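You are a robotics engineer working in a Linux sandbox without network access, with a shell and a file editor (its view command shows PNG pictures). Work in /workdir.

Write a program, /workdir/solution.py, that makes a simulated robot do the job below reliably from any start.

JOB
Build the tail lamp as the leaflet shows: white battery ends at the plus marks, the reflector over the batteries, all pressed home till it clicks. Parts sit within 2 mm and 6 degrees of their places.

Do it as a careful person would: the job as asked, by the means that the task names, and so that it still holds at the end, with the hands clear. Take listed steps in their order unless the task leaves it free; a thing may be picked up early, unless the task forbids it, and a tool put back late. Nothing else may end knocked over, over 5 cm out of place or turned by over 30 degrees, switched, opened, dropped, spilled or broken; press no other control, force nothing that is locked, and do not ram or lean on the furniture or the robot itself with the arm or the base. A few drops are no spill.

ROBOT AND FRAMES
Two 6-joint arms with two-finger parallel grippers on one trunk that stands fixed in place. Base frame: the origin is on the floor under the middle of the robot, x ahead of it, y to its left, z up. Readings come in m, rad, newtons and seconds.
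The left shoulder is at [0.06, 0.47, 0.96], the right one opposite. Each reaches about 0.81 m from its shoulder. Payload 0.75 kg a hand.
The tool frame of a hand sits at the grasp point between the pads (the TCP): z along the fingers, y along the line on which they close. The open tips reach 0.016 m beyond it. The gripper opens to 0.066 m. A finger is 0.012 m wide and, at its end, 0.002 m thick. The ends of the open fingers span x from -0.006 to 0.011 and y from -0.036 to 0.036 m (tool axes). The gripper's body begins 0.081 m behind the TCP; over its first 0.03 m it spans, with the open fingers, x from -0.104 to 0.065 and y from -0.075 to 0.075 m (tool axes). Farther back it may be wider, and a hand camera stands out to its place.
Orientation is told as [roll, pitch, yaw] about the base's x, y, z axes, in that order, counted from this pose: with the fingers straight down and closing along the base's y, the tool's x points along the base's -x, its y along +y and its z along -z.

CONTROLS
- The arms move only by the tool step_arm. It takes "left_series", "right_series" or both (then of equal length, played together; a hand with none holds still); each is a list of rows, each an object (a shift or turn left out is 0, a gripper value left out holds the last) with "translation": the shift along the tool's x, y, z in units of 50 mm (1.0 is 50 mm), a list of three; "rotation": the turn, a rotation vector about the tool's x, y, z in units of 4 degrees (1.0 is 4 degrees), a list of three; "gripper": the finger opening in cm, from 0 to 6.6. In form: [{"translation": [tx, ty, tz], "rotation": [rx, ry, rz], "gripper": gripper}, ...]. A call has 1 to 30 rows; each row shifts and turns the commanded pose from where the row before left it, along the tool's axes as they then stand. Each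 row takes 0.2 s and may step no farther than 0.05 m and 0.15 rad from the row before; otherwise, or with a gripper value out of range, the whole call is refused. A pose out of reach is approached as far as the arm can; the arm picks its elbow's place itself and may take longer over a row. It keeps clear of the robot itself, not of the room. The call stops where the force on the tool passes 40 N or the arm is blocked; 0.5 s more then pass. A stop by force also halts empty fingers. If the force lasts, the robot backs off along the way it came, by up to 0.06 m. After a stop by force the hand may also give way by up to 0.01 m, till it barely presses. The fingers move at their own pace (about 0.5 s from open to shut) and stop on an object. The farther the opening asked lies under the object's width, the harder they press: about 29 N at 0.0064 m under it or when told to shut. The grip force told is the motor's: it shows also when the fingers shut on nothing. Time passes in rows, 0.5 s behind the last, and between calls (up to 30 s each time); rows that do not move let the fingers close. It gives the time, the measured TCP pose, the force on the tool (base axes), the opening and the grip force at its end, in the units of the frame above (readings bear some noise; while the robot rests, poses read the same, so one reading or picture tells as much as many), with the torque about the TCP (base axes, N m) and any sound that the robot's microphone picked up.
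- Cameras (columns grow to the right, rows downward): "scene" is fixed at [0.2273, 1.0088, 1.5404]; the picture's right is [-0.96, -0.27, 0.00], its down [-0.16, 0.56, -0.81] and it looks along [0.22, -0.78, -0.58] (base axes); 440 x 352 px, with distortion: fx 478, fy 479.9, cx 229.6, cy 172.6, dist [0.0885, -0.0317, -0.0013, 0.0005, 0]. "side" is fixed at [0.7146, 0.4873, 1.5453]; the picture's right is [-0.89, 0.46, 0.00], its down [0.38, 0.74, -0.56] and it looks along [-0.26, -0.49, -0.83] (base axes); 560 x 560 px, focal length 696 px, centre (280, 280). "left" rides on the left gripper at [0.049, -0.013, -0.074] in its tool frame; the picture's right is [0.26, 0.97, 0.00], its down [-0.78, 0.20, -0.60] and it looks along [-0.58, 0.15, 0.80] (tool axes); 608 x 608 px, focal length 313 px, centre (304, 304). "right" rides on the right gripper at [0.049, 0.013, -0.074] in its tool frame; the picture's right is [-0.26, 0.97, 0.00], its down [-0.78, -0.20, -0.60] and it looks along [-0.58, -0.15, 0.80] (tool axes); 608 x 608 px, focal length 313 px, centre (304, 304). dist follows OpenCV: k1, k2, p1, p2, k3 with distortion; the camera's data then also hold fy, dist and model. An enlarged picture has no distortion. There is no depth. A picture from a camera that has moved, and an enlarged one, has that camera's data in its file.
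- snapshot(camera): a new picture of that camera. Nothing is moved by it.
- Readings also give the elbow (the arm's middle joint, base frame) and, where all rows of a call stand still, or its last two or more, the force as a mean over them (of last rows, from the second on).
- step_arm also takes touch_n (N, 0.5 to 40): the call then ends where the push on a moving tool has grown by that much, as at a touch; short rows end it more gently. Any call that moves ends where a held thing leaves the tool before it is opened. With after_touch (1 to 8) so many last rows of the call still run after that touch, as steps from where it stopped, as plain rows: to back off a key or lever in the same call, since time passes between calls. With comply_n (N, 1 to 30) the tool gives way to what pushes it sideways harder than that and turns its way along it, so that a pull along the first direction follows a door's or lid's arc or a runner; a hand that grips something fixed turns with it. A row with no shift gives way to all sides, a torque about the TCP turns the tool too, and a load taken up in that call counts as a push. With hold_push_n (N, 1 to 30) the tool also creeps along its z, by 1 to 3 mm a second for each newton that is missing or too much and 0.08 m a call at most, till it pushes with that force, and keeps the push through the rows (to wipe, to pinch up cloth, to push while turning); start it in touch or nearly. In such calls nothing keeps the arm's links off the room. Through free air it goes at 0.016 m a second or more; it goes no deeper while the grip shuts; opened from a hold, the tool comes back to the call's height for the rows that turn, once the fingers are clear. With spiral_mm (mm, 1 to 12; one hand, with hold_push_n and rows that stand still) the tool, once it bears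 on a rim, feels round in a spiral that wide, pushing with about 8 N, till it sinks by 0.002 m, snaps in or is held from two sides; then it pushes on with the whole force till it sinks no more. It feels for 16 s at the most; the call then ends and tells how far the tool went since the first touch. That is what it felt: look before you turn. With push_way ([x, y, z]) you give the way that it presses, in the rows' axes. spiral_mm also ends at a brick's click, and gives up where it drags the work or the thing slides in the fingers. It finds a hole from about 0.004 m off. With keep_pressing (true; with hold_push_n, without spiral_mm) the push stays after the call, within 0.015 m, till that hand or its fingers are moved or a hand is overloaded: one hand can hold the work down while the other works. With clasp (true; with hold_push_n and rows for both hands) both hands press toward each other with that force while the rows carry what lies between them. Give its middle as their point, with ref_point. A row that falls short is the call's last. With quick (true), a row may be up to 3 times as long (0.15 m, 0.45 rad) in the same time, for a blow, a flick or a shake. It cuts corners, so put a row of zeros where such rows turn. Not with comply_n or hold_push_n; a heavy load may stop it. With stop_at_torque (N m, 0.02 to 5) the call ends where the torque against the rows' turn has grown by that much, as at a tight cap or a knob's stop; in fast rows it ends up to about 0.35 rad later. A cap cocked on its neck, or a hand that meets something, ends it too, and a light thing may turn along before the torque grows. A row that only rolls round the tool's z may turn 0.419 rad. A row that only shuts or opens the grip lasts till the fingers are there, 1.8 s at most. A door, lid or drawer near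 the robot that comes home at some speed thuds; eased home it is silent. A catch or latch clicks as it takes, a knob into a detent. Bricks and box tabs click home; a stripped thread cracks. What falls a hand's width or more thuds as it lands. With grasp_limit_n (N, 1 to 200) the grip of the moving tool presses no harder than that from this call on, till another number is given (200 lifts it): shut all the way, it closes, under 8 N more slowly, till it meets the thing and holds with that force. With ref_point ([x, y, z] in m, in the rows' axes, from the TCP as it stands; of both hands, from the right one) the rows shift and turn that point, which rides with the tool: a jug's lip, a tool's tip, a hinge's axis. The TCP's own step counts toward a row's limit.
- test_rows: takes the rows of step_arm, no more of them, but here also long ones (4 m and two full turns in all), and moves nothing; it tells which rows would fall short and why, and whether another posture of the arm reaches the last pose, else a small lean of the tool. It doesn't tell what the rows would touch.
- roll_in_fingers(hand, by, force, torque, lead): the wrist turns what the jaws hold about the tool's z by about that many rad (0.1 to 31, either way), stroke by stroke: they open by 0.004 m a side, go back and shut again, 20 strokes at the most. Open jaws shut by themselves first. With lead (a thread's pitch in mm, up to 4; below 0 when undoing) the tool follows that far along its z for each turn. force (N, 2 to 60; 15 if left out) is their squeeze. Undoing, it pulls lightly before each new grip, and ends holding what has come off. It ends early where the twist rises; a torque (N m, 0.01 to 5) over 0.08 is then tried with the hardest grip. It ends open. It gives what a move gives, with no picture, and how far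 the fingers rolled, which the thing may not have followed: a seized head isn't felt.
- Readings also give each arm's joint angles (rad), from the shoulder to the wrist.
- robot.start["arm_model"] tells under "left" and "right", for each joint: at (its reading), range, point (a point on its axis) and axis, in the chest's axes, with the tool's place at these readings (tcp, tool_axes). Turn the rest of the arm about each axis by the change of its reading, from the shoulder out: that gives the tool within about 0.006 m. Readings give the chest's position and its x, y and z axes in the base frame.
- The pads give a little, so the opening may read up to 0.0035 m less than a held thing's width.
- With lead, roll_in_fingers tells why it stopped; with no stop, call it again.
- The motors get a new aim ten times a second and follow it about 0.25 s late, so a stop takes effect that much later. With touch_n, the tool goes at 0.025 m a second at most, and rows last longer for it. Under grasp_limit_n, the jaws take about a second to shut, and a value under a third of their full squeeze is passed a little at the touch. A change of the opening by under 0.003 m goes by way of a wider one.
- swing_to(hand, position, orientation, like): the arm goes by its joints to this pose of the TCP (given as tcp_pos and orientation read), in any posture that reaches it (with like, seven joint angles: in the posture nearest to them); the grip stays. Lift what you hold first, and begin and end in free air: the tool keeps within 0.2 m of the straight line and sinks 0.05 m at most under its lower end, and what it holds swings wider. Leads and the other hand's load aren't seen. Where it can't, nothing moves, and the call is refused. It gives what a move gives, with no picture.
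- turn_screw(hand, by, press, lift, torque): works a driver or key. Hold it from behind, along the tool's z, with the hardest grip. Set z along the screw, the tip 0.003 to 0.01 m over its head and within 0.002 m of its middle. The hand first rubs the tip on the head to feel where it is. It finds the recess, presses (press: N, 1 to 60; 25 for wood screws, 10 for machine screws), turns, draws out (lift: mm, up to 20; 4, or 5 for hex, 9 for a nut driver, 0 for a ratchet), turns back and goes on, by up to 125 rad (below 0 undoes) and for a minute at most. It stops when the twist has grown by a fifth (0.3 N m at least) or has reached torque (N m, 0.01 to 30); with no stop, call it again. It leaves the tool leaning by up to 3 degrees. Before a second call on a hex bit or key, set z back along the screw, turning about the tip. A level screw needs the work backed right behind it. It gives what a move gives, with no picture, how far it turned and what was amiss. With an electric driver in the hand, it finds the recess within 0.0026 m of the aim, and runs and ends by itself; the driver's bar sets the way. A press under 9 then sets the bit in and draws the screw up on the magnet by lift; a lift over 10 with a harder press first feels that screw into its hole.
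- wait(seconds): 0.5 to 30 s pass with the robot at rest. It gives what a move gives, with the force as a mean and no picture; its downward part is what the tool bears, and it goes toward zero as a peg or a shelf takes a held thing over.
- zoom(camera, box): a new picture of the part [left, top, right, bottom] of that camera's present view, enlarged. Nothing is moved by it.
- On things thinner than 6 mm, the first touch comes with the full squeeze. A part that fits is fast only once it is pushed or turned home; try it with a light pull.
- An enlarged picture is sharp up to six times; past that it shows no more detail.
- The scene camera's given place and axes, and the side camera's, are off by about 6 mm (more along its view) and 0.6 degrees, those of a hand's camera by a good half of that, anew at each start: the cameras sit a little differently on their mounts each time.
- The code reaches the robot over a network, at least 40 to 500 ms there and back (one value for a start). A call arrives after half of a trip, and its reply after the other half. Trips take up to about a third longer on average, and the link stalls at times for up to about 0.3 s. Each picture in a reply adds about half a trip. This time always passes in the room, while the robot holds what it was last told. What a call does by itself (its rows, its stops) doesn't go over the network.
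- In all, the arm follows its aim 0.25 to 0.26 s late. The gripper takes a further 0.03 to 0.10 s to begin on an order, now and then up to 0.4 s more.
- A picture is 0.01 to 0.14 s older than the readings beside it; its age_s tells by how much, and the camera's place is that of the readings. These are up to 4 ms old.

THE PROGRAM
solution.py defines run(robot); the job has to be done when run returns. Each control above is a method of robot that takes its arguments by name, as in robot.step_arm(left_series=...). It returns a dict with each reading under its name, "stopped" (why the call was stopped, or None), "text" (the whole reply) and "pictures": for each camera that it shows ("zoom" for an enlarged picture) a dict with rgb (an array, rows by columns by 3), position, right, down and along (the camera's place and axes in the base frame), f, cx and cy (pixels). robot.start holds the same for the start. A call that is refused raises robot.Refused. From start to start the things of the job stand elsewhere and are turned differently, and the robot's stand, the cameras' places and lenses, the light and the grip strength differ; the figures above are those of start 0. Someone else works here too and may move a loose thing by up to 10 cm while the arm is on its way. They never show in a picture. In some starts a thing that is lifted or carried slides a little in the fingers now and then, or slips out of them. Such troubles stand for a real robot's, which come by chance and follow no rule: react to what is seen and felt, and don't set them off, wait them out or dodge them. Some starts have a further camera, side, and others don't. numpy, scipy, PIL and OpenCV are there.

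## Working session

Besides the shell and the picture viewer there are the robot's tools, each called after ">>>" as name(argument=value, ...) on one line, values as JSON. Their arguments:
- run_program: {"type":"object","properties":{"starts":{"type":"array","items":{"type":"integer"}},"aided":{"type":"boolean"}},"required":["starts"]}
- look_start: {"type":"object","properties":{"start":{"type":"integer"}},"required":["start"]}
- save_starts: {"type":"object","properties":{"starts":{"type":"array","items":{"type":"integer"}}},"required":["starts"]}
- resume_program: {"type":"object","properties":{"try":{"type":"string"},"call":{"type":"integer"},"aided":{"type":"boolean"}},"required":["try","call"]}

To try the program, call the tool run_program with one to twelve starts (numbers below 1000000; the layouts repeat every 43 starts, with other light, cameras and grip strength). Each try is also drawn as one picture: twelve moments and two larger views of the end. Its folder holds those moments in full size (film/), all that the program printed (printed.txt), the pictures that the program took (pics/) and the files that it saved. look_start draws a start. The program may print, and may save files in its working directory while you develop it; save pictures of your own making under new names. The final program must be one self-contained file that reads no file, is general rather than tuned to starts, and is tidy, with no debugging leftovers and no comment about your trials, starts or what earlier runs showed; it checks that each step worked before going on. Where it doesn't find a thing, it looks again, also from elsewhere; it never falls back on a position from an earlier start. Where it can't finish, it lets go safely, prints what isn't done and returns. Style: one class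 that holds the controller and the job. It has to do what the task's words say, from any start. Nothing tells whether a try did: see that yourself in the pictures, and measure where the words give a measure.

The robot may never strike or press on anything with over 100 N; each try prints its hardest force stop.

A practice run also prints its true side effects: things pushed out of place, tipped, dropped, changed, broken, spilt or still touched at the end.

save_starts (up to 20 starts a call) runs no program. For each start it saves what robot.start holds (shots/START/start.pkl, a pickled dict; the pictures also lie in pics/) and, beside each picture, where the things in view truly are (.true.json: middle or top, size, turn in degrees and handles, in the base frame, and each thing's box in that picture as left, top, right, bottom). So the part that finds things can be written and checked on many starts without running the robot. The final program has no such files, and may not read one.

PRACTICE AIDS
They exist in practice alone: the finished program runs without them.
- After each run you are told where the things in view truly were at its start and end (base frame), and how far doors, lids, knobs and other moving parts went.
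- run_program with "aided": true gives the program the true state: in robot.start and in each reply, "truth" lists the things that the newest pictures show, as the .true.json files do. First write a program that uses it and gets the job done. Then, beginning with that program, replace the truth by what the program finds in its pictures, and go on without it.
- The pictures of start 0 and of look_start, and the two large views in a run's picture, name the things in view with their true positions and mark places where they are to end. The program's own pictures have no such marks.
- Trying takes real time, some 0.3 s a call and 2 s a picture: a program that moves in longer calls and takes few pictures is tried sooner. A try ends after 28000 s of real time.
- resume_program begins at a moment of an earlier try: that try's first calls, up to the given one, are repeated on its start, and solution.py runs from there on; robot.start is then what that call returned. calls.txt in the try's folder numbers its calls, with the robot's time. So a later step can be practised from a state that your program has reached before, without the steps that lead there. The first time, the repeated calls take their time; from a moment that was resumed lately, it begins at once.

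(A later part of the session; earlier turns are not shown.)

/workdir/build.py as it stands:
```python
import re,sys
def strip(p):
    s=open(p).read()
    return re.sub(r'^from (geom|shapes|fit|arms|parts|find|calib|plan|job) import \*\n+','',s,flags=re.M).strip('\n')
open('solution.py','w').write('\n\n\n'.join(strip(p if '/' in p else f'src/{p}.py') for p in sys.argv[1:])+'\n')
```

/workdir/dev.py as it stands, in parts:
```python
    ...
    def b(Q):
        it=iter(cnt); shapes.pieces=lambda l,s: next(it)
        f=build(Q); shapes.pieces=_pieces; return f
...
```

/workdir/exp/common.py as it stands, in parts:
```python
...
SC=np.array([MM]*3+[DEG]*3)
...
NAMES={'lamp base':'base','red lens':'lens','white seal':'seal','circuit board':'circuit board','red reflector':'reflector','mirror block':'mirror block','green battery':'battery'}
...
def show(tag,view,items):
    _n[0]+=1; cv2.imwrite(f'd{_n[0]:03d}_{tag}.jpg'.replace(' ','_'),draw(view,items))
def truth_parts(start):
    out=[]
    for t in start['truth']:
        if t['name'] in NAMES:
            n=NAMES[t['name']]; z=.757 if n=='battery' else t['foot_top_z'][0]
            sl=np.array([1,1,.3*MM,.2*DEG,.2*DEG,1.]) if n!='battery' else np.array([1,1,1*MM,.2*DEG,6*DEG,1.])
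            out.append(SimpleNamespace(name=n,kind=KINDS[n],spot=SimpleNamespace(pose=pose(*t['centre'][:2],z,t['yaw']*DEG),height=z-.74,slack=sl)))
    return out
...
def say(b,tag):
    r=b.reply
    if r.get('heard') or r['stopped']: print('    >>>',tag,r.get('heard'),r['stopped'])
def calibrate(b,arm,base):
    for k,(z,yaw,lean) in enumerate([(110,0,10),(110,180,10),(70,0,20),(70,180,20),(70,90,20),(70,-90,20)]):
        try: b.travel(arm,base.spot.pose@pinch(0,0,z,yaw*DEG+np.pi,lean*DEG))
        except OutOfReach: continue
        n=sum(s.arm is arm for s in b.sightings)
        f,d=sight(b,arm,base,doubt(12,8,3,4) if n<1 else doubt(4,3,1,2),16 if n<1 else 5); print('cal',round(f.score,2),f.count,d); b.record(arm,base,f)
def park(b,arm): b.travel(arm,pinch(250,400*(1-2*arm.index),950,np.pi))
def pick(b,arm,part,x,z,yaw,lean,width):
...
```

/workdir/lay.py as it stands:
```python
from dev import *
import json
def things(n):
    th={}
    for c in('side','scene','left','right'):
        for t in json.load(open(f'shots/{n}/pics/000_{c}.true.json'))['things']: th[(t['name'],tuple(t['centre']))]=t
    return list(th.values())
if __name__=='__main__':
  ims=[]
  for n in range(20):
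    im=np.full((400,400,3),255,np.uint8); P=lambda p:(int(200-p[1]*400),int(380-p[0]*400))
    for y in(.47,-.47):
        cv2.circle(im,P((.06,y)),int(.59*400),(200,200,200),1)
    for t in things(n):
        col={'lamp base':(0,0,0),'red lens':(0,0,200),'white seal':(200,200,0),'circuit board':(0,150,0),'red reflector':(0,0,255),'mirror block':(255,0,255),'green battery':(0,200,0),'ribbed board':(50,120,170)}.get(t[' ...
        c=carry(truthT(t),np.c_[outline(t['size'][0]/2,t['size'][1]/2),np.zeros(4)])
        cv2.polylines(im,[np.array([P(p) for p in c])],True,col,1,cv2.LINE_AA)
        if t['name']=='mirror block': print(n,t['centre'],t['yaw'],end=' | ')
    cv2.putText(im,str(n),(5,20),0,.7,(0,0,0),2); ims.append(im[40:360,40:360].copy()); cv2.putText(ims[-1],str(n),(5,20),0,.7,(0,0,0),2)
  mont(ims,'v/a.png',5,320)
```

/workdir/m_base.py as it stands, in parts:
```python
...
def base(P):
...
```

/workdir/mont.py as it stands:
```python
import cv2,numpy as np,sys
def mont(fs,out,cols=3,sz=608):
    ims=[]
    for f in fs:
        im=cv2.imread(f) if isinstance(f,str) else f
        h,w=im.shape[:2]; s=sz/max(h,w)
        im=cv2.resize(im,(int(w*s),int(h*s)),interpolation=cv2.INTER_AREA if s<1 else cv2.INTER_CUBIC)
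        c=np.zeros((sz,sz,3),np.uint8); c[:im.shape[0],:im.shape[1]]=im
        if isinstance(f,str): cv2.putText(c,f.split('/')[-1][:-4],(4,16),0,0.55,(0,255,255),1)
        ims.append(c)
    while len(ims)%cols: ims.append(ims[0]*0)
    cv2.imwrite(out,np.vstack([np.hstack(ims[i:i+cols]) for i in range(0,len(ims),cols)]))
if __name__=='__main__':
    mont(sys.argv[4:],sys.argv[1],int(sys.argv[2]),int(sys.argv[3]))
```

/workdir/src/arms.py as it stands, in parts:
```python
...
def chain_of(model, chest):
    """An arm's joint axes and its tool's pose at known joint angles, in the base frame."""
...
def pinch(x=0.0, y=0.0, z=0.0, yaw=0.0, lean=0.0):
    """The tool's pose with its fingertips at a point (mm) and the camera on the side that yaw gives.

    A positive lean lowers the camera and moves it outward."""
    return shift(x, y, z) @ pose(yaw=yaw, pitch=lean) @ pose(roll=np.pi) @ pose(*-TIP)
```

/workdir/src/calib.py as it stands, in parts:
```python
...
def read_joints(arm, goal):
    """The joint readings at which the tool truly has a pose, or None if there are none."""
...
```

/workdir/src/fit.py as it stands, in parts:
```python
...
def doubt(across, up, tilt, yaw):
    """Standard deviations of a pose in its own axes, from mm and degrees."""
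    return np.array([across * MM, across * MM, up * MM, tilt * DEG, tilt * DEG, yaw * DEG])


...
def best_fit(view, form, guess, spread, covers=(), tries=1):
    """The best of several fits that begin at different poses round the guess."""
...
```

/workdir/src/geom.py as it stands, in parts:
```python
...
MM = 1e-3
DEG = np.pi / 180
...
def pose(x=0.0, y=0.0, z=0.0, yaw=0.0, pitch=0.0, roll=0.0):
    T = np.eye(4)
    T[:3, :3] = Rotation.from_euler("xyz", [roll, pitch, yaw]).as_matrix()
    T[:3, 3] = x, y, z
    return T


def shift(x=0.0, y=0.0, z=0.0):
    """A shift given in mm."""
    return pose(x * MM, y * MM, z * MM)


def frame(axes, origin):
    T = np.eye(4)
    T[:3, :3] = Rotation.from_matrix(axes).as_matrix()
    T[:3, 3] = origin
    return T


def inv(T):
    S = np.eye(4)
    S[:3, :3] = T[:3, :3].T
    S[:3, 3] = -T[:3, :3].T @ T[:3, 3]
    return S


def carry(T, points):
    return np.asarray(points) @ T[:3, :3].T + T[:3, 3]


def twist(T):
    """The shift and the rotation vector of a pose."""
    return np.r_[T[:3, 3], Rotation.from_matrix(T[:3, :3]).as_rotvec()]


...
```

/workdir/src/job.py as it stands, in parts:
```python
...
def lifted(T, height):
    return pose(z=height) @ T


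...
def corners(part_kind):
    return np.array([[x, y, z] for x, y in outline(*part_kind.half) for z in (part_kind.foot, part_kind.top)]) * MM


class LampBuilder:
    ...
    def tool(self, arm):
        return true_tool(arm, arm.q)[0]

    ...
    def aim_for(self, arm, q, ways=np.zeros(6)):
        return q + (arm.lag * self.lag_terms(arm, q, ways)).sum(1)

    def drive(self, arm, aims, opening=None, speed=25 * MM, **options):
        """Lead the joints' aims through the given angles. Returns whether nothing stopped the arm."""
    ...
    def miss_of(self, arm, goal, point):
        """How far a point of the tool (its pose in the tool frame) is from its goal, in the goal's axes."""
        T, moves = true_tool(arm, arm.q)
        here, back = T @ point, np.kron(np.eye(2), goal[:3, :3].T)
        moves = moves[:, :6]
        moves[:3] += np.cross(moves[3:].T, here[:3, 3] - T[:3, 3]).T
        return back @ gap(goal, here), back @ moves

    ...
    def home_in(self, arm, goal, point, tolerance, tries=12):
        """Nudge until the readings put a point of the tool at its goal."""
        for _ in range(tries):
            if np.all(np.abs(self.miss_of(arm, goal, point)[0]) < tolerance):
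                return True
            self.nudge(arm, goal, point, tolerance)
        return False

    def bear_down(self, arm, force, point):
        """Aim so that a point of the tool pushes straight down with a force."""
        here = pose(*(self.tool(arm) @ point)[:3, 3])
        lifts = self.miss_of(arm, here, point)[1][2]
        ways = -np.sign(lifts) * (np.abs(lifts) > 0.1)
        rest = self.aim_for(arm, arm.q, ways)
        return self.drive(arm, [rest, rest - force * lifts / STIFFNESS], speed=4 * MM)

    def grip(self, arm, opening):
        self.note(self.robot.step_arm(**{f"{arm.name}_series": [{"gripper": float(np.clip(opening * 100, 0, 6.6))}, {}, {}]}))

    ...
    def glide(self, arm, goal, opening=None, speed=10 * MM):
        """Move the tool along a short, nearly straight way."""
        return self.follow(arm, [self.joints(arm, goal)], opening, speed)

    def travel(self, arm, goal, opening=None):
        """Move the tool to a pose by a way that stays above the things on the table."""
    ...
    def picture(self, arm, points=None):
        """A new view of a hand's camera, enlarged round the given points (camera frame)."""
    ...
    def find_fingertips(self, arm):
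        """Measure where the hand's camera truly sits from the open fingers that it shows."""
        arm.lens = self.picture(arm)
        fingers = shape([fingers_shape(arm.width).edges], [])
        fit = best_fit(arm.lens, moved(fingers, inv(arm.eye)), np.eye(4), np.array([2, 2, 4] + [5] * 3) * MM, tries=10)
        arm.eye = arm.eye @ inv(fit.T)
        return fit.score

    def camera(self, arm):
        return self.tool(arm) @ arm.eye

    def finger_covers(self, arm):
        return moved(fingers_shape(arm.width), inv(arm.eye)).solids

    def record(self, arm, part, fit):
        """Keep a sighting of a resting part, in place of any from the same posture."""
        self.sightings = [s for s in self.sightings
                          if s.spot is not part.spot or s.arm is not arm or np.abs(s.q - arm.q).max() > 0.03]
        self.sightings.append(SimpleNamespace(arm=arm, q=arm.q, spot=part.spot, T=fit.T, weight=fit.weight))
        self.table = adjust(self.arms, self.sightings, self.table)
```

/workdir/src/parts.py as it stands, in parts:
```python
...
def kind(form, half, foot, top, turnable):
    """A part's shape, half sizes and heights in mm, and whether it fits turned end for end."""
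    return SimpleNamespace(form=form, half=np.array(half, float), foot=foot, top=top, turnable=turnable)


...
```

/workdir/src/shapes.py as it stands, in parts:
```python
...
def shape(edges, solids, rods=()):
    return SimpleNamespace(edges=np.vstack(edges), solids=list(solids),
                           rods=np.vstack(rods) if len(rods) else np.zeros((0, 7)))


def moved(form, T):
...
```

View /workdir/start0/pics/000_side.png

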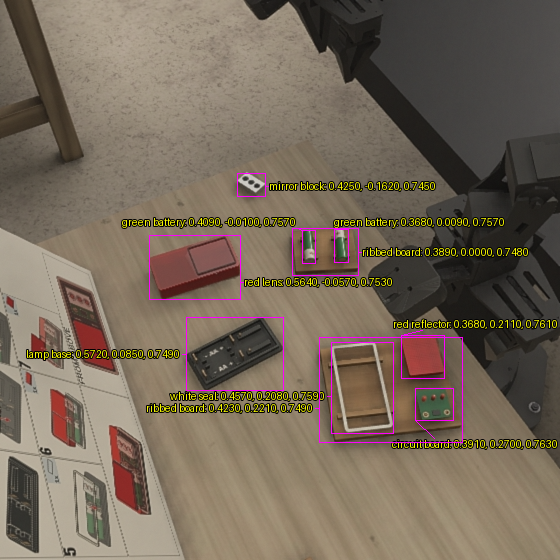

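```bash
cd /workdir && python3 lay.py; ls runs/012*; cat runs/012*/printed.txt | cut -c1-260
```

```text
0 [0.425, -0.162, 0.745] -157.0 | 1 [0.604, 0.024, 0.745] -86.0 | 2 [0.273, -0.094, 0.745] -164.0 | 3 [0.264, -0.202, 0.745] -172.0 | 4 [0.306, -0.015, 0.745] -157.0 | 5 [0.488, 0.115, 0.745] 151.0 | 6 [0.406, 0.2, 0.745] 171.0 | 7 [0.299, 0.005, 0.745] 159.0 | 8 [0.298, -0.123, 0.745] 84.0 | 9 [0.296, 0.125, 0.745] -143.0 | 10 [0.286, 0.063, 0.745] 95.0 | 11 [0.352, -0.01, 0.745] -104.0 | 12 [0.341, -0.101, 0.745] 126.0 | 13 [0.418, 0.089, 0.745] -110.0 | 14 [0.48, 0.059, 0.745] -132.0 | 15 [0.203, 0.148, 0.745] -122.0 | 16 [0.469, 0.212, 0.745] -13.0 | 17 [0.276, 0.029, 0.745] 38.0 | 18 [0.254, -0.218, 0.745] -55.0 | 19 [0.519, 0.064, 0.745] 7.0 | calls.txt
d001_see_battery.jpg
d002_held_battery.jpg
d003_high.jpg
d004_low.jpg
d005_in.jpg
d006_pressed.jpg
d007_after.jpg
d008_see_battery.jpg
d009_held_battery.jpg
d010_high.jpg
d011_low.jpg
d012_in.jpg
d013_pressed.jpg
d014_after.jpg
d015_see_circuit_board.jpg
d016_held_circuit_board.jpg
d017_high.jpg
d018_low.jpg
d019_in.jpg
d020_pressed.jpg
d021_after.jpg
d022_see_mirror_block.jpg
d023_held_mirror_block.jpg
d024_high.jpg
d025_low.jpg
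d026_in.jpg
d027_pressed.jpg
d028_after.jpg
d029_see_seal.jpg
d030_held_seal.jpg
d031_high.jpg
d032_low.jpg
d033_in.jpg
d034_pressed.jpg
d035_after.jpg
d036_see_lens.jpg
d037_held_lens.jpg
d038_high.jpg
d039_low.jpg
d040_in.jpg
d041_pressed.jpg
d042_after.jpg
d043_see_reflector.jpg
d044_held_reflector.jpg
d045_high.jpg
d046_low.jpg
d047_in.jpg
d048_pressed.jpg
d049_after.jpg
film
film.png
pics
printed.txt
solution.py
0.5694867125797272 0.5247708166797752
cal 0.51 1380 [-5.85  6.31 -2.    1.01  1.82  3.81]
cal 0.44 1452 [ 1.67  1.23 -0.17  1.    0.32  0.32]
cal 0.48 1290 [ 0.17 -0.47  0.15 -0.21  0.04 -0.04]
cal 0.43 1364 [ 0.   -0.64  0.46  0.31 -0.05  0.25]
cal 0.46 1533 [ 0.28 -0.02  0.46  0.05  0.05 -0.02]
cal 0.44 1546 [ 0.28 -0.33 -0.39 -0.06 -0.18  0.05]
cal 0.49 975 [-14.19   7.59   0.14   2.39   0.83   0.84]
cal 0.51 1251 [ 1.59 -0.19 -0.26 -0.38  0.14  0.39]
cal 0.51 1510 [ 1.38  1.31  0.02  0.01 -0.17 -0.15]
===== battery 0 0
battery far 0.44 166 [-4.33  2.66 -0.96 -0.    0.62  1.15]
battery near 0.43 169 [-0.28  0.13 -0.17  0.    0.08 -0.09]
  down [-1.    0.1  -0.74 -0.04  0.06 -0.04] [-1.    0.1  -0.74 -0.04  0.06 -0.04] True
  width 0.0131 32.6
  held 0.45 120 [ 0.14  0.02  0.18  0.    0.08 -0.38] 0.0131
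  high held 0.55 119 [ 0.08  0.13  0.02 -0.   -0.19  0.54] base 0.53 691 [-0.03  0.4   0.04  0.03 -0.09  0.03]
  low held 0.51 118 [-0.02  0.11 -0.02 -0.    0.06  0.05] base 0.50 636 [ 0.35 -0.33  0.62  0.01 -0.07  0.02] 
      miss [ 0.22 -0.09 -0.92 -0.3   0.09  0.18] 5.200000000000017
  in [ 1.39 -1.53  4.42 -0.35 -0.37 -0.02] [ -5.9 -10.1   5.8] held 0.54 118 [-0.01  0.09 -0.   -0.    0.14 -0.21] base 0.51 609 [ 1.26 -1.53 -0.7   0.01  0.05 -0.21] 
      miss [ 0.05  0.01  5.09 -0.36 -0.28 -0.02]
      miss 5 [ 0.22 -0.02  4.3  -0.32 -0.26 -0.02] [-0.6 -0.6  8.6] 0.013
    >>> press 12 snap None
      miss 12 [-0.62  0.94  0.04 -0.05  0.08  0.06] [-2.7 -4.9 11.5] 0.013
      miss 22 [-0.62  0.73 -0.39 -0.03  0.18  0.07] [-2.4 -3.2 23.7] 0.0131
  pressed held 0.56 119 [-0.13  0.06  0.12 -0.    0.52 -0.01] base 0.49 627 [-0.62  0.32  0.02 -0.01 -0.01 -0.01] [-0.13  0.46 -0.27 -0.01  0.7   0.07]
  after [('lamp base', [0.329, 0.066, 0.749], [0.74, 0.758], 0), ('green battery', [0.324, 0.04, 0.754], [0.746, 0.762], 9), ('green battery', [0.366, -0.066, 0.757], [0.749, 0.765], 5)]
===== battery 6 180
battery far 0.53 159 [ 4.62 -2.95 -0.54 -0.   -0.46  0.79]
battery near 0.48 161 [ 0.17  0.24 -0.42  0.   -0.18  0.02]
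  down [ 0.25  1.03 -0.48  0.21 -0.07 -0.4 ] [ 0.25  1.03 -0.48  0.21 -0.07 -0.4 ] True
  width 0.0128 33.2
  held 0.49 108 [ 0.04 -0.08  0.26  0.    0.91 -0.38] 0.0128
  high held 0.51 110 [ 0.01  0.1  -0.03 -0.   -0.06 -0.25] base 0.44 583 [-0.11  0.31  0.06  0.07 -0.09  0.05]
  low held 0.50 110 [ 0.13 -0.03 -0.18 -0.   -0.17  0.08] base 0.44 593 [-0.49  0.23  0.14 -0.14  0.15  0.  ] 
      miss [ 2.87 -2.69  6.76  0.08 -0.47  0.05] 31.80000000000001
  low held 0.55 109 [-0.06 -0.03 -0.11 -0.   -0.84  0.02] base 0.44 687 [ 0.09  0.06 -0.06 -0.07  0.01  0.04] 
      miss [ 0.04 -0.29 -1.34  0.52 -0.86  0.01] 5.899999999999977
  in [ 2.75 -3.65  5.29 -0.56 -0.98 -0.16] [-0.4 -0.8  5.9] held 0.54 110 [ 0.14 -0.02 -0.21  0.   -0.34  0.01] base 0.16 644 [ 0.69 -1.09  0.59 -0.09 -1.02 -0.37] 
      miss [ 2.64 -2.74  4.84 -0.47 -0.31  0.23]
    >>> press 5 snap None
      miss 5 [ 2.4  -2.57  0.07 -0.63 -0.08  0.4 ] [3.1 3.7 6.4] 0.0128
      miss 12 [ 2.4  -2.68 -0.83 -0.82  0.57  0.59] [-4.3 -5.2 16.6] 0.0128
      miss 22 [ 2.17 -3.01 -2.64 -1.51  1.3   1.1 ] [ 3.8  8.3 23.8] 0.0131
  pressed held 0.53 108 [ 0.29 -0.05  1.79 -0.   -1.52 -0.36] base 0.17 694 [-0.14 -0.43 -0.14 -0.07 -0.03  0.1 ] [ 2.62 -2.56 -0.72 -1.43 -0.2   0.66]
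  after [('lamp base', [0.335, 0.07, 0.749], [0.74, 0.758], 0), ('green battery', [0.33, 0.044, 0.754], [0.746, 0.762], 7), ('green battery', [0.355, 0.052, 0.754], [0.746, 0.762], 7)]
===== circuit board 0 180
circuit board far 0.51 393 [-4.61  0.32  0.59 -0.02  0.36  1.31]
circuit board near 0.51 392 [0.3  0.21 0.36 0.19 0.07 0.1 ]
  down [-0.05  0.57 -1.33  0.22  0.02 -0.15] [-1.62  0.5  -0.35  0.15  0.41 -0.02] True
  width 0.0371 33.0
  held 0.56 338 [ 0.01  0.11  0.15 -0.31 -0.24 -0.09] 0.0371
  high held 0.49 338 [-0.02  0.04 -0.08  0.05  0.35  0.05] base 0.11 458 [-2.45 -0.45  1.34 -0.25 -0.2  -1.2 ]
  low held 0.49 338 [-0.09 -0.05  0.15 -0.09  0.08 -0.  ] base 0.10 398 [ 0.32 -0.15  0.18 -0.12 -0.02 -0.2 ] 
      miss [-0.3   0.21  1.25  0.32  0.16  0.07] 0.0
  in [-1.12  0.03  4.18 -0.25  0.22 -0.16] [-0.8  3.5 10.9] held 0.46 338 [-0.02 -0.01  0.06 -0.04 -0.05 -0.03] base 0.12 412 [ 0.43 -0.25  0.19 -0.31 -0.18 -0.08] 
      miss [-1.53  0.22  3.97  0.02  0.35 -0.11]
      miss 5 [-2.27 -0.03  3.68 -0.18  0.47 -0.15] [ 0.4 -0.7  9.8] 0.0371
      miss 12 [-1.81  0.44  0.76 -0.09  0.26 -0.16] [-0.9  0.2 12.2] 0.0371
      miss 22 [-1.37  0.43  0.24 -0.08  0.15 -0.16] [-0.3  0.2 24.9] 0.0371
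  pressed held 0.38 338 [ 0.89 -0.02  2.36 -0.44  2.01 -0.04] base 0.12 417 [-0.43 -0.18 -0.09 -0.22  0.02  0.05] [-0.05  0.51  2.7  -0.29  2.15 -0.25]
  after [('lamp base', [0.336, 0.069, 0.749], [0.74, 0.758], 0), ('circuit board', [0.321, 0.093, 0.76], [0.752, 0.768], 10)]
===== mirror block 0 180
mirror block far 0.61 263 [-2.96  4.21  0.94  0.94 -1.53  0.99]
mirror block near 0.6 243 [-0.15 -0.    0.63 -0.24  0.06 -0.12]
  down [-0.04  0.49 -0.33  0.03  0.07  0.01] [-0.04  0.49 -0.33  0.03  0.07  0.01] True
  width 0.0364 32.8
  held 0.53 211 [-0.32  0.05  0.47 -0.24  0.42 -0.13] 0.0364
  high held 0.60 211 [-0.11 -0.04  0.14  0.04 -0.1  -0.  ] base 0.21 708 [-1.3   0.56  4.27  0.51  0.41 -0.53]
  low held 0.64 211 [-0.05  0.01  0.05 -0.02  0.12  0.  ] base 0.20 663 [ 0.05 -0.13  0.46  0.08  0.01  0.02] 
      miss [ 0.14  0.23 -0.35 -0.13  0.26 -0.1 ] 1.900000000000034
  in [ 1.56 -1.19 -1.05  0.05 -0.22  0.13] [-4.4  6.6  1.2] held 0.63 211 [ 0.19 -0.01 -0.15 -0.07 -0.49 -0.02] base 0.18 626 [ 1.45 -0.87  0.11 -0.03  0.14 -0.03] 
      miss [ 0.27 -0.31 -1.21  0.01 -0.84  0.14]
      miss 5 [-0.53 -0.6  -2.   -0.07 -0.63  0.23] [ 0.6 -0.8  8.4] 0.0364
      miss 12 [-0.02 -0.57 -2.28 -0.1  -0.75  0.36] [ 0.7  0.1 15.9] 0.0364
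      miss 22 [ 2.06 -0.33 -5.1  -0.05 -1.14  0.45] [ 2.  -1.7 22.3] 0.0364
  pressed held 0.26 210 [ 0.48 -0.15 -1.05 -0.2   0.73  0.2 ] base 0.18 634 [ 0.74 -0.3  -0.87 -0.18  0.17  0.29] [ 1.79 -0.39 -5.15 -0.08 -0.58  0.36]
  after [('lamp base', [0.336, 0.068, 0.749], [0.74, 0.758], 0), ('mirror block', [0.319, 0.102, 0.76], [0.753, 0.767], 10)]
===== seal 0 0
seal far 0.69 704 [-4.04  0.11  2.06 -0.26 -0.23  1.21]
seal near 0.65 656 [-0.15  0.29  0.58 -0.12 -0.05  0.09]
  down [ 0.11  0.05 -0.33  0.12  0.04  0.19] [ 0.11  0.05 -0.33  0.12  0.04  0.19] True
  width 0.0571 32.9
  held 0.57 634 [ 0.23 -0.07  0.93  0.39  0.07  0.14] 0.0571
  high held 0.56 634 [ 0.    0.1   0.09 -0.04 -0.05 -0.02] base 0.23 1318 [-0.53 -0.2   2.74  0.76  1.16  0.48]
  low held 0.60 634 [-0.03  0.01 -0.06 -0.09 -0.02  0.01] base 0.22 1274 [ 0.54  1.61  0.2  -0.16  0.21 -1.22] 
      miss [-0.38 -1.73  0.58  0.02 -0.17  1.16] 11.699999999999989
  low held 0.60 634 [-0.    0.    0.02 -0.05  0.01  0.02] base 0.23 1255 [ 1.36  0.68 -0.87  0.19  0.87 -0.25] 
      miss [-1.38 -0.79  1.07  0.24 -1.27  0.31] 9.899999999999977
  low held 0.62 634 [-0.01  0.01 -0.01 -0.08 -0.01  0.01] base 0.22 1282 [-0.85  0.77  0.47 -0.03 -0.14 -0.79] 
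      miss [ 0.77 -0.67 -0.22  0.04 -0.09  0.88] 13.5
  low held 0.62 634 [-0.02 -0.01 -0.01  0.14 -0.   -0.05] base 0.14 1181 [ 1.66  0.25  1.    0.38  0.29 -1.33] 
      miss [-1.15 -1.31 -0.88  0.02 -1.27  1.06] 34.39999999999998
  low held 0.60 634 [ 0.05  0.02 -0.   -0.04  0.    0.02] base 0.22 1240 [ 1.06  1.58 -1.2   0.11  0.78  0.87] 
      miss [-0.08 -0.8   1.69  0.28 -2.03 -0.88] 36.60000000000002
  low held 0.60 634 [-0.04 -0.    0.   -0.02 -0.01 -0.01] base 0.27 1263 [-0.26  0.13 -0.04 -0.05  0.2   0.13] 
      miss [ 0.28 -0.18 -0.3  -0.16 -0.44 -0.01] 7.2000000000000455
  in [-2.   -1.27  4.71 -0.14  0.31  0.07] [-1.8  2.  10.3] held 0.62 632 [ 0.07  0.01  0.08 -0.27 -1.57  0.02] base 0.29 1159 [-1.4  -1.13  0.18 -0.03  0.24 -0.08] 
      miss [-0.57 -0.14  4.61 -0.38 -1.5   0.17]
      miss 5 [-0.87 -0.4   4.46 -0.43 -1.43 -0.03] [-2.2  1.3  8.5] 0.0571
      miss 12 [-0.61 -0.77  4.1  -0.62 -1.47 -0.22] [-0.7 -0.4 14.6] 0.0571
      miss 22 [-0.18 -1.46  3.07 -1.01 -1.48 -0.76] [ 1.3 -1.7 22. ] 0.0571
  pressed held 0.61 631 [-0.02 -0.04  0.34 -0.65 -0.19 -0.03] base 0.27 1268 [-0.29 -0.93 -0.02 -0.3   0.41 -0.09] [ 0.03 -0.6   3.42 -1.36 -2.07 -0.71]
  after [('lamp base', [0.334, 0.069, 0.749], [0.74, 0.758], 0), ('white seal', [0.328, 0.069, 0.752], [0.744, 0.76], 7)]
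===== lens 25 180
lens far 0.61 494 [-4.01  4.08  0.93 -0.14  0.3   0.83]
lens near 0.56 642 [ 0.68  0.23  0.42 -0.2  -0.09  0.07]
  down [-1.42  0.75 -4.18 -0.03  0.37  0.08] [ 0.8   0.57  0.6   0.3  -0.38  0.23] True
  width 0.057 33.0
  held 0.5 654 [ 0.54  0.32  0.64  0.39 -0.16  0.08] 0.057
  high held 0.47 655 [-0.05 -0.08  0.04 -0.13 -0.01 -0.07] base 0.18 98 [-1.55 -1.59 -1.12 -0.18 -0.32 -0.32]
  low held 0.46 653 [ 0.05 -0.02 -0.02 -0.14 -0.01  0.02] base 0.47 97 [ 0.52  0.87  0.29 -0.27  0.14  1.36] 
      miss [-0.64 -0.76  0.25  0.33  0.37 -1.31] 31.399999999999977
  low held 0.47 655 [-0.    0.01 -0.01  0.04  0.   -0.01] base 0.49 93 [-0.11 -0.1   0.06 -0.03  0.2   0.2 ] 
      miss [-0.05  0.29 -1.13  0.1   0.3  -0.18] 16.100000000000023
  in [ 0.3  -0.11  2.29 -0.07  0.19 -0.  ] [-7.7 11.2  6.3] held 0.48 654 [-0.01 -0.04  0.06 -0.17 -0.03  0.01] base 0.16 96 [-0.05  0.03  0.09 -0.08  0.18  0.44] 
      miss [ 0.31 -0.2   2.26 -0.15 -0.02 -0.43]
      miss 5 [-0.08 -0.33  1.2  -0.21  0.12 -0.47] [ 3.4 -5.6  8.3] 0.057
      miss 12 [-0.19 -0.43  1.08 -0.22  0.34 -0.47] [ 3.9 -7.2 16.6] 0.057
      miss 22 [-1.05  0.23 -0.53  0.31  0.97  0.35] [ 1.9 -1.3 26.7] 0.0571
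  pressed held 0.48 658 [ 0.65 -0.67  1.05 -1.98 -1.99 -0.13] base 0.17 25 [-0.26  0.   -0.03 -0.03 -0.01  0.15] [-0.12 -0.45  0.54 -1.64 -1.02  0.09]
  after [('lamp base', [0.338, 0.07, 0.749], [0.74, 0.758], 0), ('red lens', [0.331, 0.067, 0.765], [0.747, 0.783], 10)]
===== reflector 0 0
reflector far 0.61 233 [-3.3   1.    0.72  0.04 -0.1   1.01]
reflector near 0.57 232 [ 0.01  0.31 -0.37 -0.19  0.04  0.04]
  down [-0.06 -0.95 -0.86 -0.18  0.17  0.16] [-0.06 -0.95 -0.86 -0.18  0.17  0.16] True
  width 0.0428 33.6
  held 0.64 199 [-0.04 -0.17 -0.14 -0.34  0.25  0.16] 0.0428
  high held 0.55 199 [ 0.03  0.06 -0.    0.84  0.32 -0.08] base 0.44 189 [ 0.63  0.88  2.52 -0.91  0.86 -2.25]
  low held 0.46 199 [ 0.16 -0.03  0.12 -0.61 -0.53  0.2 ] base 0.41 179 [ 0.04 -0.58  0.32  0.02 -0.04 -0.25] 
      miss [ 0.26  0.31 -0.56 -0.56 -0.34  0.17] 16.200000000000045
  low held 0.44 199 [-0.04 -0.02  0.08  0.28  0.23 -0.05] base 0.40 180 [-0.08  0.07 -0.11  0.02 -0.02  0.09] 
      miss [ 0.29  0.73  0.26  0.28  0.58 -0.19] 29.899999999999977
  low held 0.45 199 [ 0.01  0.06  0.04  0.09 -0.06  0.01] base 0.43 212 [-0.3   0.26 -0.12 -0.12  0.21 -0.08] 
      miss [ 0.02 -0.29  0.79  0.3   0.44  0.07] 8.100000000000023
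  in [-1.34 -0.65  3.24 -0.32  0.35  0.22] [-4.5  9.   6.1] held 0.47 198 [-0.    0.04  0.03 -0.1  -0.05  0.  ] base 0.44 218 [ 0.31 -0.12  0.19 -0.13  0.18 -0.2 ] 
      miss [-1.75 -0.67  2.99 -0.29  0.12  0.42]
      miss 5 [-0.32  1.06 -0.04 -0.18 -0.16  0.16] [ 0.2 -3.6  7.5] 0.0428
      miss 12 [ 0.97  1.5  -2.41 -0.25 -0.17  0.05] [ 1.6 -3.5 12.9] 0.0428
      miss 22 [ 1.4   2.3  -4.01 -0.09 -0.1   0.05] [ 5.  -7.5 19.8] 0.0426
  pressed held 0.35 197 [ 0.86 -0.16  0.09 -2.6  -0.03 -0.5 ] base 0.27 296 [ 1.23 -0.29  0.19 -0.08  0.02 -0.29] [ 1.01  2.26 -4.11 -2.61 -0.15 -0.17]
  after [('lamp base', [0.351, 0.073, 0.749], [0.74, 0.758], 0), ('red reflector', [0.334, 0.039, 0.777], [0.771, 0.783], 6)]
```

View /workdir/v/a.png

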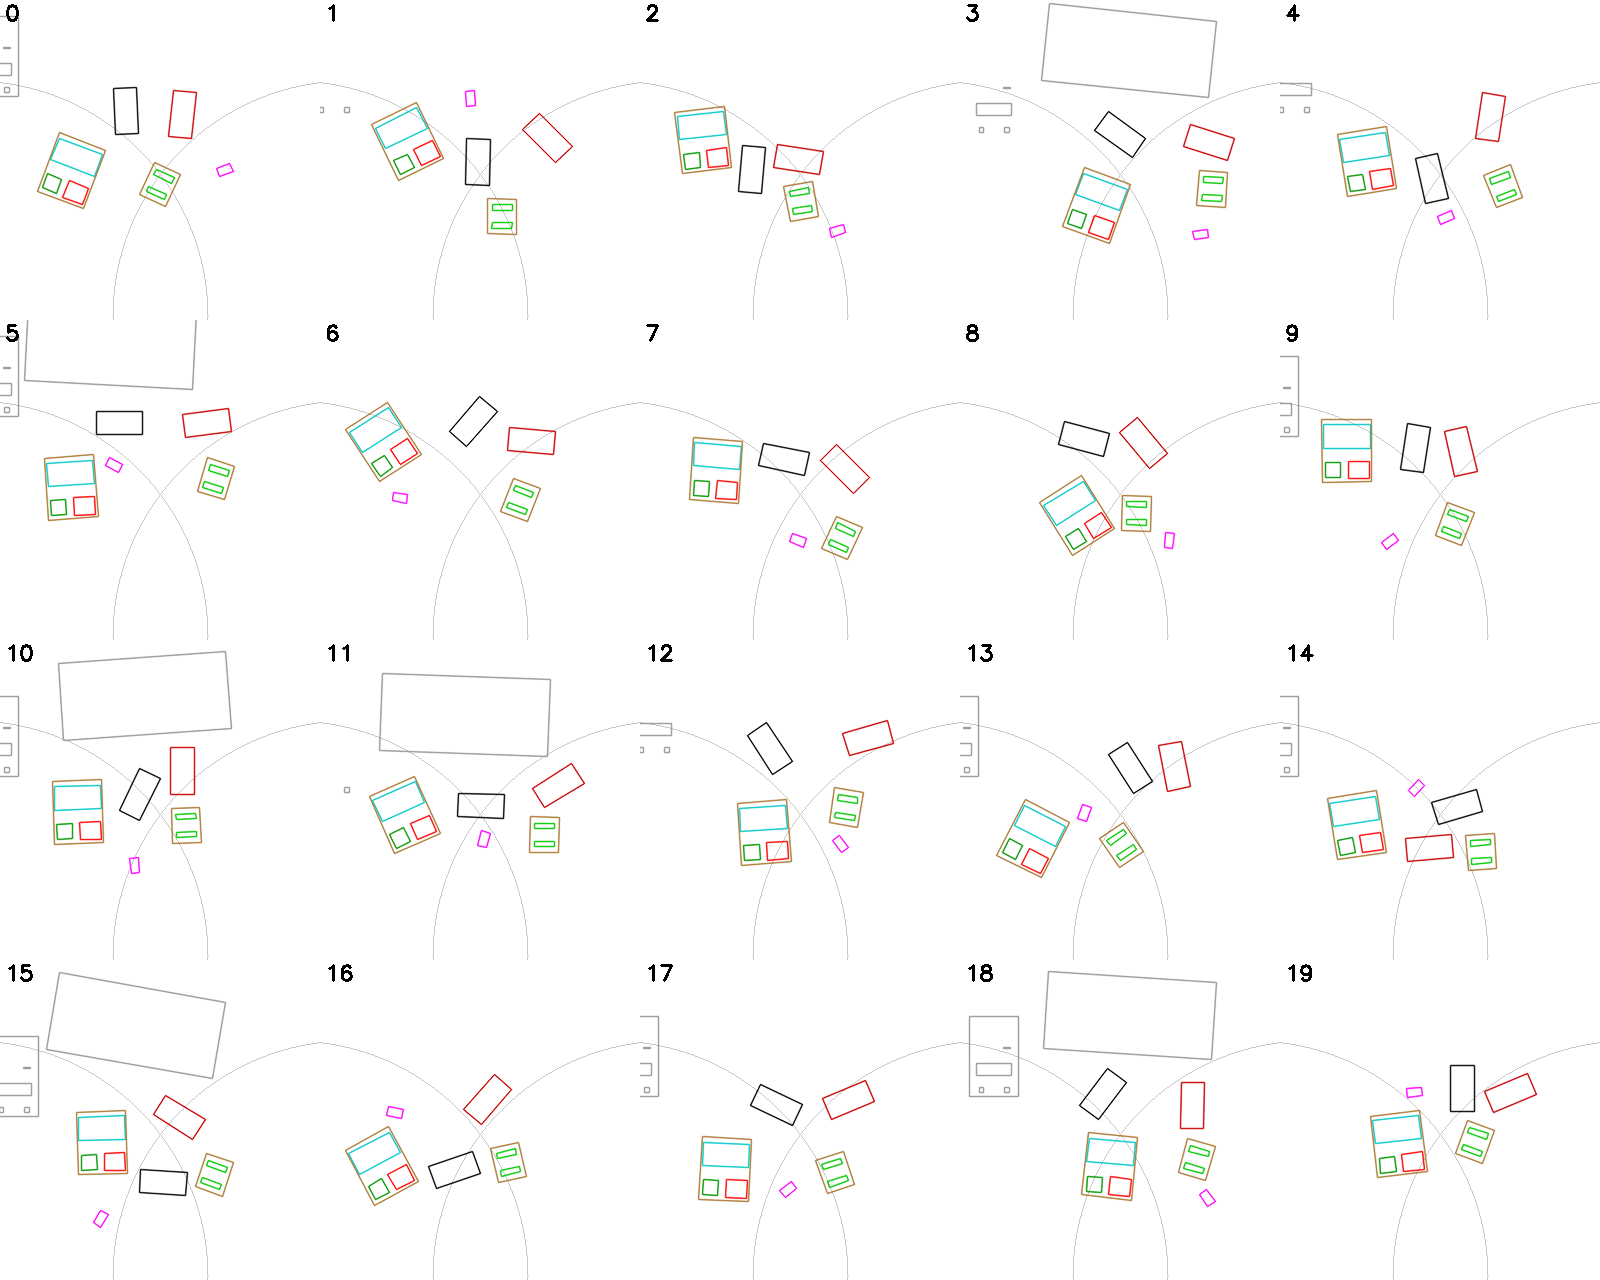

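```bash
cd /workdir && cat > t2.py <<'E'
from dev import *
from calib import *
s=pickle.load(open('shots/16/start.pkl','rb'))
chest=frame(np.array(s["chest axes"]).T, s["chest position"])
for n in('left','right'):
    c=chain_of(s['arm_model'][n],chest); np.set_printoptions(precision=4); print(n,c.limits.T,c.at,c.wrist,c.lengths,c.shoulder); print(c.axes); print(c.points)
print(s.keys()); print(s['text'][:1500] if 'text' in s else '')
for k,p in s['pictures'].items(): print(k,{a:(b if a!='rgb' else b.shape) for a,b in p.items()})
import json
print(json.load(open('shots/16/pics/000_scene.true.json')))
E
python3 t2.py; sed -n 1,12p runs/012*/calls.txt; tail -3 runs/012*/calls.txt
```

```text
left [[-3.0543 -1.8151  0.0349 -3.0543 -1.8326 -3.0543]
 [ 3.0543  1.2217  3.1067  3.0543  2.1991  3.0543]] [ 0.3817  0.2941  1.4537 -0.0009  1.4163  0.3793] [-0.0001  0.     -0.1997] [0.3059 0.3   ] [0.0601 0.4699 0.96  ]
[[ 0.      0.     -1.    ]
 [ 0.3724  0.9281  0.    ]
 [ 0.3724  0.9281  0.    ]
 [-0.9136  0.3666  0.1759]
 [ 0.3726  0.928   0.0009]
 [ 0.0204 -0.0091  0.9998]]
[[0.0601 0.4699 0.912 ]
 [0.0601 0.4699 0.96  ]
 [0.1937 0.4163 1.2299]
 [0.3764 0.343  1.1947]
 [0.4678 0.3063 1.1771]
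 [0.4656 0.3073 1.0724]]
right [[-3.0543 -1.8151  0.0349 -3.0543 -1.8326 -3.0543]
 [ 3.0543  1.2217  3.1067  3.0543  2.1991  3.0543]] [0.9418 0.4561 1.2003 0.0014 1.5078 0.9341] [-0.0001 -0.0001 -0.1997] [0.3059 0.2999] [ 0.0601 -0.4701  0.96  ]
[[ 0.      0.      1.    ]
 [-0.8086  0.5884  0.    ]
 [-0.8086  0.5884  0.    ]
 [ 0.5863  0.8056 -0.0854]
 [-0.8085  0.5885  0.0013]
 [-0.0144 -0.0174 -0.9997]]
[[ 0.0601 -0.4701  0.9119]
 [ 0.0601 -0.4701  0.96  ]
 [ 0.1693 -0.32    1.2031]
 [ 0.2866 -0.1589  1.186 ]
 [ 0.3452 -0.0784  1.1775]
 [ 0.3437 -0.0802  1.0728]]
dict_keys(['stopped', 'text', 'clock', 'left_tcp_pos', 'left_orientation', 'left_force', 'left_wrist_torque', 'left_width', 'left_grasp_force', 'left_joint angles', 'left_elbow', 'right_tcp_pos', 'right_orientation', 'right_force', 'right_wrist_torque', 'right_width', 'right_grasp_force', 'right_joint angles', 'right_elbow', 'chest position', 'chest axes', 'pictures', 'arm_model'])
clock: 0.0
left_tcp_pos: [0.4637, 0.3083, 0.9774]
left_orientation: [0.009, 0.019, -0.002]
left_force: [0.1, 0.4, 0.4]
left_wrist_torque: [0.03, -0.01, -0.03]
left_width: 0.0659
left_grasp_force: 0.2
left_joint angles: [0.382, 0.293, 0.0, 1.454, 0.0, 1.415, 0.379]
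left_elbow: [0.1945, 0.4156, 1.2296]
right_tcp_pos: [0.3424, -0.0817, 0.9778]
right_orientation: [-0.017, 0.014, 0.007]
right_force: [0.9, 0.0, 0.1]
right_wrist_torque: [0.02, 0.0, 0.0]
right_width: 0.066
right_grasp_force: 0.1
right_joint angles: [0.942, 0.456, 0.0, 1.201, 0.002, 1.508, 0.934]
right_elbow: [0.1683, -0.321, 1.2051]
chest position: [0.0001, -0.0001, 0.96]
chest axes: [[1.0, 0.0, 0.0], [0.0, 1.0, 0.0], [0.0, 0.0, 1.0]]
scene {'position': array([ 0.0511, -0.323 ,  1.514 ]), 'right': array([ 0.8123, -0.5833,  0.    ]), 'down': array([-0.4499, -0.6265, -0.6364]), 'along': array([ 0.3712,  0.517 , -0.7713]), 'f': 453.5, 'cx': 229.6, 'cy': 172.6, 'fy': 455.3, 'dist': array([ 0.0885, -0.0317, -0.0013,  0.0005,  0.    ]), 'model': 'radial', 'age_s': 0.11, 'rgb': (352, 440, 3)}
right {'position': array([ 0.2941, -0.068 ,  1.0533]), 'right': array([ 0.2472,  0.9688, -0.0195]), 'down': array([ 0.7856, -0.1886,  0.5893]), 'along': array([ 0.5672, -0.1609, -0.8077]), 'f': 313.3, 'cx': 304.0, 'cy': 304.0, 'age_s': 0.11, 'rgb': (608, 608, 3)}
left {'position': array([0.4167, 0.2946, 1.0514]), 'right': array([-0.2563,  0.9665,  0.0147]), 'down': array([0.7874, 0.1999, 0.5831]), 'along': array([ 0.5607,  0.1611, -0.8122]), 'f': 313.3, 'cx': 304.0, 'cy': 304.0, 'age_s': 0.115, 'rgb': (608, 608, 3)}
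side {'position': array([ 0.662 , -0.3654,  1.4627]), 'right': array([0.8197, 0.5728, 0.    ]), 'down': array([ 0.4304, -0.616 , -0.6598]), 'along': array([-0.3779,  0.5408, -0.7515]), 'f': 572.3, 'cx': 280.0, 'cy': 280.0, 'age_s': 0.106, 'rgb': (560, 560, 3)}
{'time_s': 0.0, 'things': [{'name': 'lamp base', 'centre': [0.326, 0.064, 0.749], 'size': [0.116, 0.058, 0.018], 'yaw': 109.0, 'tilt': 0, 'foot_top_z': [0.74, 0.758], 'box': [199, 210, 262, 259]}, {'name': 'mirror block', 'centre': [0.469, 0.212, 0.745], 'size': [0.022, 0.037, 0.01], 'yaw': -13.0, 'tilt': 0, 'foot_top_z': [0.74, 0.75], 'box': [235, 147, 250, 164]}, {'name': 'white seal', 'centre': [0.367, 0.263, 0.759], 'size': [0.116, 0.058, 0.002], 'yaw': -62.0, 'tilt': 0, 'foot_top_z': [0.758, 0.76], 'box': [164, 141, 221, 175]}, {'name': 'green battery', 'centre': [0.322, -0.076, 0.757], 'size': [0.05, 0.014, 0.014], 'yaw': -77.0, 'tilt': 5, 'foot_top_z': [0.749, 0.765], 'box': [260, 273, 287, 296]}, {'name': 'green battery', 'centre': [0.366, -0.066, 0.757], 'size': [0.05, 0.014, 0.014], 'yaw': 103.0, 'tilt': 5, 'foot_top_z': [0.749, 0.765], 'box': [276, 257, 302, 279]}, {'name': 'circuit board', 'centre': [0.277, 0.253, 0.763], 'size': [0.038, 0.038, 0.01], 'yaw': -62.0, 'tilt': 0, 'foot_top_z': [0.758, 0.768], 'box': [147, 170, 171, 189]}, {'name': 'red lens', 'centre': [0.502, -0.019, 0.753], 'size': [0.116, 0.058, 0.026], 'yaw': -41.0, 'tilt': 0, 'foot_top_z': [0.74, 0.766], 'box': [295, 199, 310, 230]}, {'name': 'red reflector', 'centre': [0.307, 0.197, 0.761], 'size': [0.052, 0.044, 0.007], 'yaw': -62.0, 'tilt': 0, 'foot_top_z': [0.758, 0.765], 'box': [169, 177, 201, 202]}, {'name': 'ribbed board', 'centre': [0.344, -0.071, 0.748], 'size': [0.072, 0.088, 0.016], 'yaw': -77.0, 'tilt': 0, 'foot_top_z': [0.74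, 0.756], 'box': [251, 251, 311, 310]}, {'name': 'dome nut', 'centre': [0.526, 0.433, 0.756], 'size': [0.011, 0.013, 0.013], 'yaw': -90.0, 'tilt': 0, 'foot_top_z': [0.75, 0.763], 'box': [206, 87, 211, 93]}, {'name': 'ribbed board', 'centre': [0.335, 0.246, 0.749], 'size': [0.124, 0.156, 0.018], 'yaw': -62.0, 'tilt': 0, 'foot_top_z': [0.74, 0.758], 'box': [141, 139, 225, 211]}, {'name': 'amber reflector', 'centre': [0.63, 0.433, 0.78], 'size': [0.003, 0.016, 0.061], 'yaw': 0.0, 'tilt': 0, 'foot_top_z': [0.75, 0.811], 'box': [239, 55, 244, 74]}, {'name': 'pedal end plate', 'centre': [0.576, 0.465, 0.759], 'size': [0.086, 0.029, 0.002], 'yaw': -90.0, 'tilt': 0, 'foot_top_z': [0.758, 0.76], 'box': [204, 65, 230, 86]}, {'name': 'dome nut', 'centre': [0.526, 0.497, 0.756], 'size': [0.011, 0.013, 0.013], 'yaw': -90.0, 'tilt': 0, 'foot_top_z': [0.75, 0.763], 'box': [192, 74, 197, 80]}, {'name': 'peg board', 'centre': [0.608, 0.465, 0.752], 'size': [0.124, 0.2, 0.024], 'yaw': -90.0, 'tilt': 0, 'foot_top_z': [0.74, 0.764], 'box': [182, 51, 271, 104]}, {'name': 'amber reflector', 'centre': [0.63, 0.497, 0.78], 'size': [0.003, 0.016, 0.061], 'yaw': 0.0, 'tilt': 0, 'foot_top_z': [0.75, 0.811]}]}
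1 3.7 s step_arm
2 8.3 s step_arm
3 8.6 s snapshot
4 10.0 s snapshot
5 18.2 s step_arm
6 20.6 s step_arm
7 20.9 s zoom
8 33.7 s step_arm
9 37.3 s step_arm
10 37.7 s zoom
11 46.3 s step_arm
12 50.3 s step_arm
360 828.7 s snapshot
361 829.1 s zoom
362 835.6 s step_arm
```

```bash
cd /workdir && cat >> exp/common.py <<'E'
class Counted:
    def __init__(s,robot): s.r=robot; s.n=0; s.start=robot.start; s.Refused=robot.Refused
    def __getattr__(s,k):
        f=getattr(s.r,k)
        def g(**a):
            s.n+=1; return f(**a)
        return g
def checkpoint(b,tag,extra):
    d={k:v for k,v in b.__dict__.items() if k not in('robot','reply')}
    pickle.dump((d,extra),open(f'ck_{tag}.pkl','wb')); print('#### checkpoint',tag,'call',b.robot.n)
def restore(robot,path):
    d,extra=pickle.load(open(path,'rb')); b=LampBuilder.__new__(LampBuilder); b.__dict__.update(d); b.robot=Counted(robot); b.reply=robot.start
    return b,extra
def refit(v,form,G,spread,cov,good=.36):
    f=best_fit(v,form,G,spread,cov,3)
    if f.score<good: f=max(f,best_fit(v,form,G,doubt(7,2,1,4),cov,24),key=merit); print('      (wide search)',round(f.score,2))
    return f
def both(b,arm,part,base,form,tag=None,sp=1):
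    Gh=inv(arm.eye)@part.grip; Gb=inv(b.camera(arm))@base.spot.pose; cov=b.finger_covers(arm)
    v=b.picture(arm,np.vstack([carry(Gh,corners(part.kind)),carry(Gb,corners(base.kind))]))
    fh=best_fit(v,part.kind.form,Gh,doubt(.7,.7,1,.5),cov,2); cb=cov+moved(part.kind.form,fh.T).solids
    fb=refit(v,form,Gb,doubt(sp,sp*.7,.4*sp,.5*sp),cb)
    if tag: show(tag,v,[(part.kind.form,fh.T,cov),(form,fb.T,cb)])
    part.grip=arm.eye@fh.T; base.spot.pose=b.camera(arm)@fb.T
    return 'held %.2f %d %s base %.2f %d %s'%(fh.score,fh.count,twist(inv(Gh)@fh.T)/SC,fb.score,fb.count,twist(inv(Gb)@fb.T)/SC)
E
cat > exp/e6.py <<'E'
def run(robot):
    b=LampBuilder(Counted(robot)); L,R=b.arms; P=truth_parts(robot.start); get=lambda n:[p for p in P if p.name==n]; base=get('base')[0]
    park(b,L); park(b,R); print(b.find_fingertips(L))
    calibrate(b,L,base)
    form=base.kind.form; arm=L
    bats=get('battery')
    for i,(part,seat,entry,(x,z,yaws,lean,w),tol) in enumerate([(bats[0],shift(-23,13,13.5),11.5,(0,-2,(0,180),0,14),.6),(bats[1],shift(-23,-13,13.5),11.5,(0,-2,(0,180),0,14),.6),
        (get('circuit board')[0],shift(29,0,12),5,(0,-1,(180,0),0,38),.5),(get('mirror block')[0],shift(35,0,13.6),8.5,(0,4,(180,0),0,37),.6),(get('seal')[0],shift(0,0,5),6,(0,-1,(0,180),0,58),.25),
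        (get('lens')[0],shift(0,0,7),4,(0,15,(0,180),25,58),.3),(get('reflector')[0],shift(-26,0,31),2,(0,3.7,(0,180),0,44),.3)]):
        checkpoint(b,f'{i}a',(P,form))
        def cost(c):
            G=pinch(x,0,z,c[1]*DEG,c[0]*DEG); qs=[read_joints(arm,lifted(T@G,h)) for T in(part.spot.pose,base.spot.pose@seat) for h in(0,.05)]
            if any(q is None for q in qs): return 1e9
            return abs(c[0]-lean)/100+max(0,.7-qs[0][2])+3*max(0,.85-qs[2][2])
        lean,yaw=min([(l,y) for l in range(-24,36,3) for y in yaws],key=cost)
        print('=====',part.name,lean,yaw,cost((lean,yaw)))
        pick(b,arm,part,x,z,yaw*DEG,lean*DEG,w)
        at=lambda h:base.spot.pose@seat@shift(z=h); miss=lambda h:-b.miss_of(arm,at(h),part.grip)[0]/SC
        b.travel(arm,at(entry+18)@inv(part.grip)); print('  high',both(b,arm,part,base,form,'high',2.5),arm.q)
        b.home_in(arm,at(entry+18),part.grip,doubt(1.5,3,1.5,1)); b.glide(arm,at(entry+4)@inv(part.grip),speed=4*MM)
        T=np.array([tol*MM,tol*MM,1.5*MM,1.2*DEG,1.2*DEG,tol*MM/part.kind.half.max()/MM]); 
        for k in range(6):
            t0=b.reply['clock']; b.home_in(arm,at(entry+2.5),part.grip,T,15); s=both(b,arm,part,base,form,'low' if k==0 else None); print('  low',s,'\n      miss',miss(entry+2.5),b.reply['clock']-t0)
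            if np.all(np.abs(miss(entry+2.5))*SC<T): break
        checkpoint(b,f'{i}b',(P,form))
        b.glide(arm,at(-1)@inv(part.grip),speed=2*MM); say(b,'down'); print('  in',miss(0),arm.force,both(b,arm,part,base,form,'in'),'\n      miss',miss(0))
        for F in(5,12,22):
            b.bear_down(arm,F,part.grip); say(b,f'press {F}'); print('      miss',F,miss(0),arm.force,arm.width)
        print('  pressed',both(b,arm,part,base,form,'pressed'),miss(0))
        b.drive(arm,[b.aim_for(arm,arm.q)],speed=6*MM); b.grip(arm,(w+4)*MM); say(b,'open')
        b.glide(arm,lifted(b.tool(arm),.04)); b.grip(arm,.066)
        print('  after',[(t['name'],t['centre'],t['foot_top_z'],t['tilt']) for t in b.robot.snapshot(camera=arm.name)['truth'] if NAMES.get(t['name']) in('base',part.name)])
        mv=moved(part.kind.form,seat); form=shape([form.edges]+([mv.edges] if part.name!='battery' else[]),form.solids+mv.solids,[form.rods]); base.kind=kind(form,(58,29),0,18 if part.name!='lens' else 33,False)
        G=inv(b.camera(arm))@base.spot.pose; v=b.picture(arm,carry(G,corners(base.kind)*1.2)); cov=b.finger_covers(arm)
        f=refit(v,form,G,doubt(2,1,.5,1),cov); show('after',v,[(form,f.T,cov)]); print('  base',f.score,f.count)
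        base.spot=SimpleNamespace(pose=b.camera(arm)@f.T,height=0,slack=base.spot.slack); b.record(arm,base,f)
    park(b,L)
E
python3 build.py geom shapes fit arms parts calib job exp/common.py exp/e6.py
```

```text
(no output)
```

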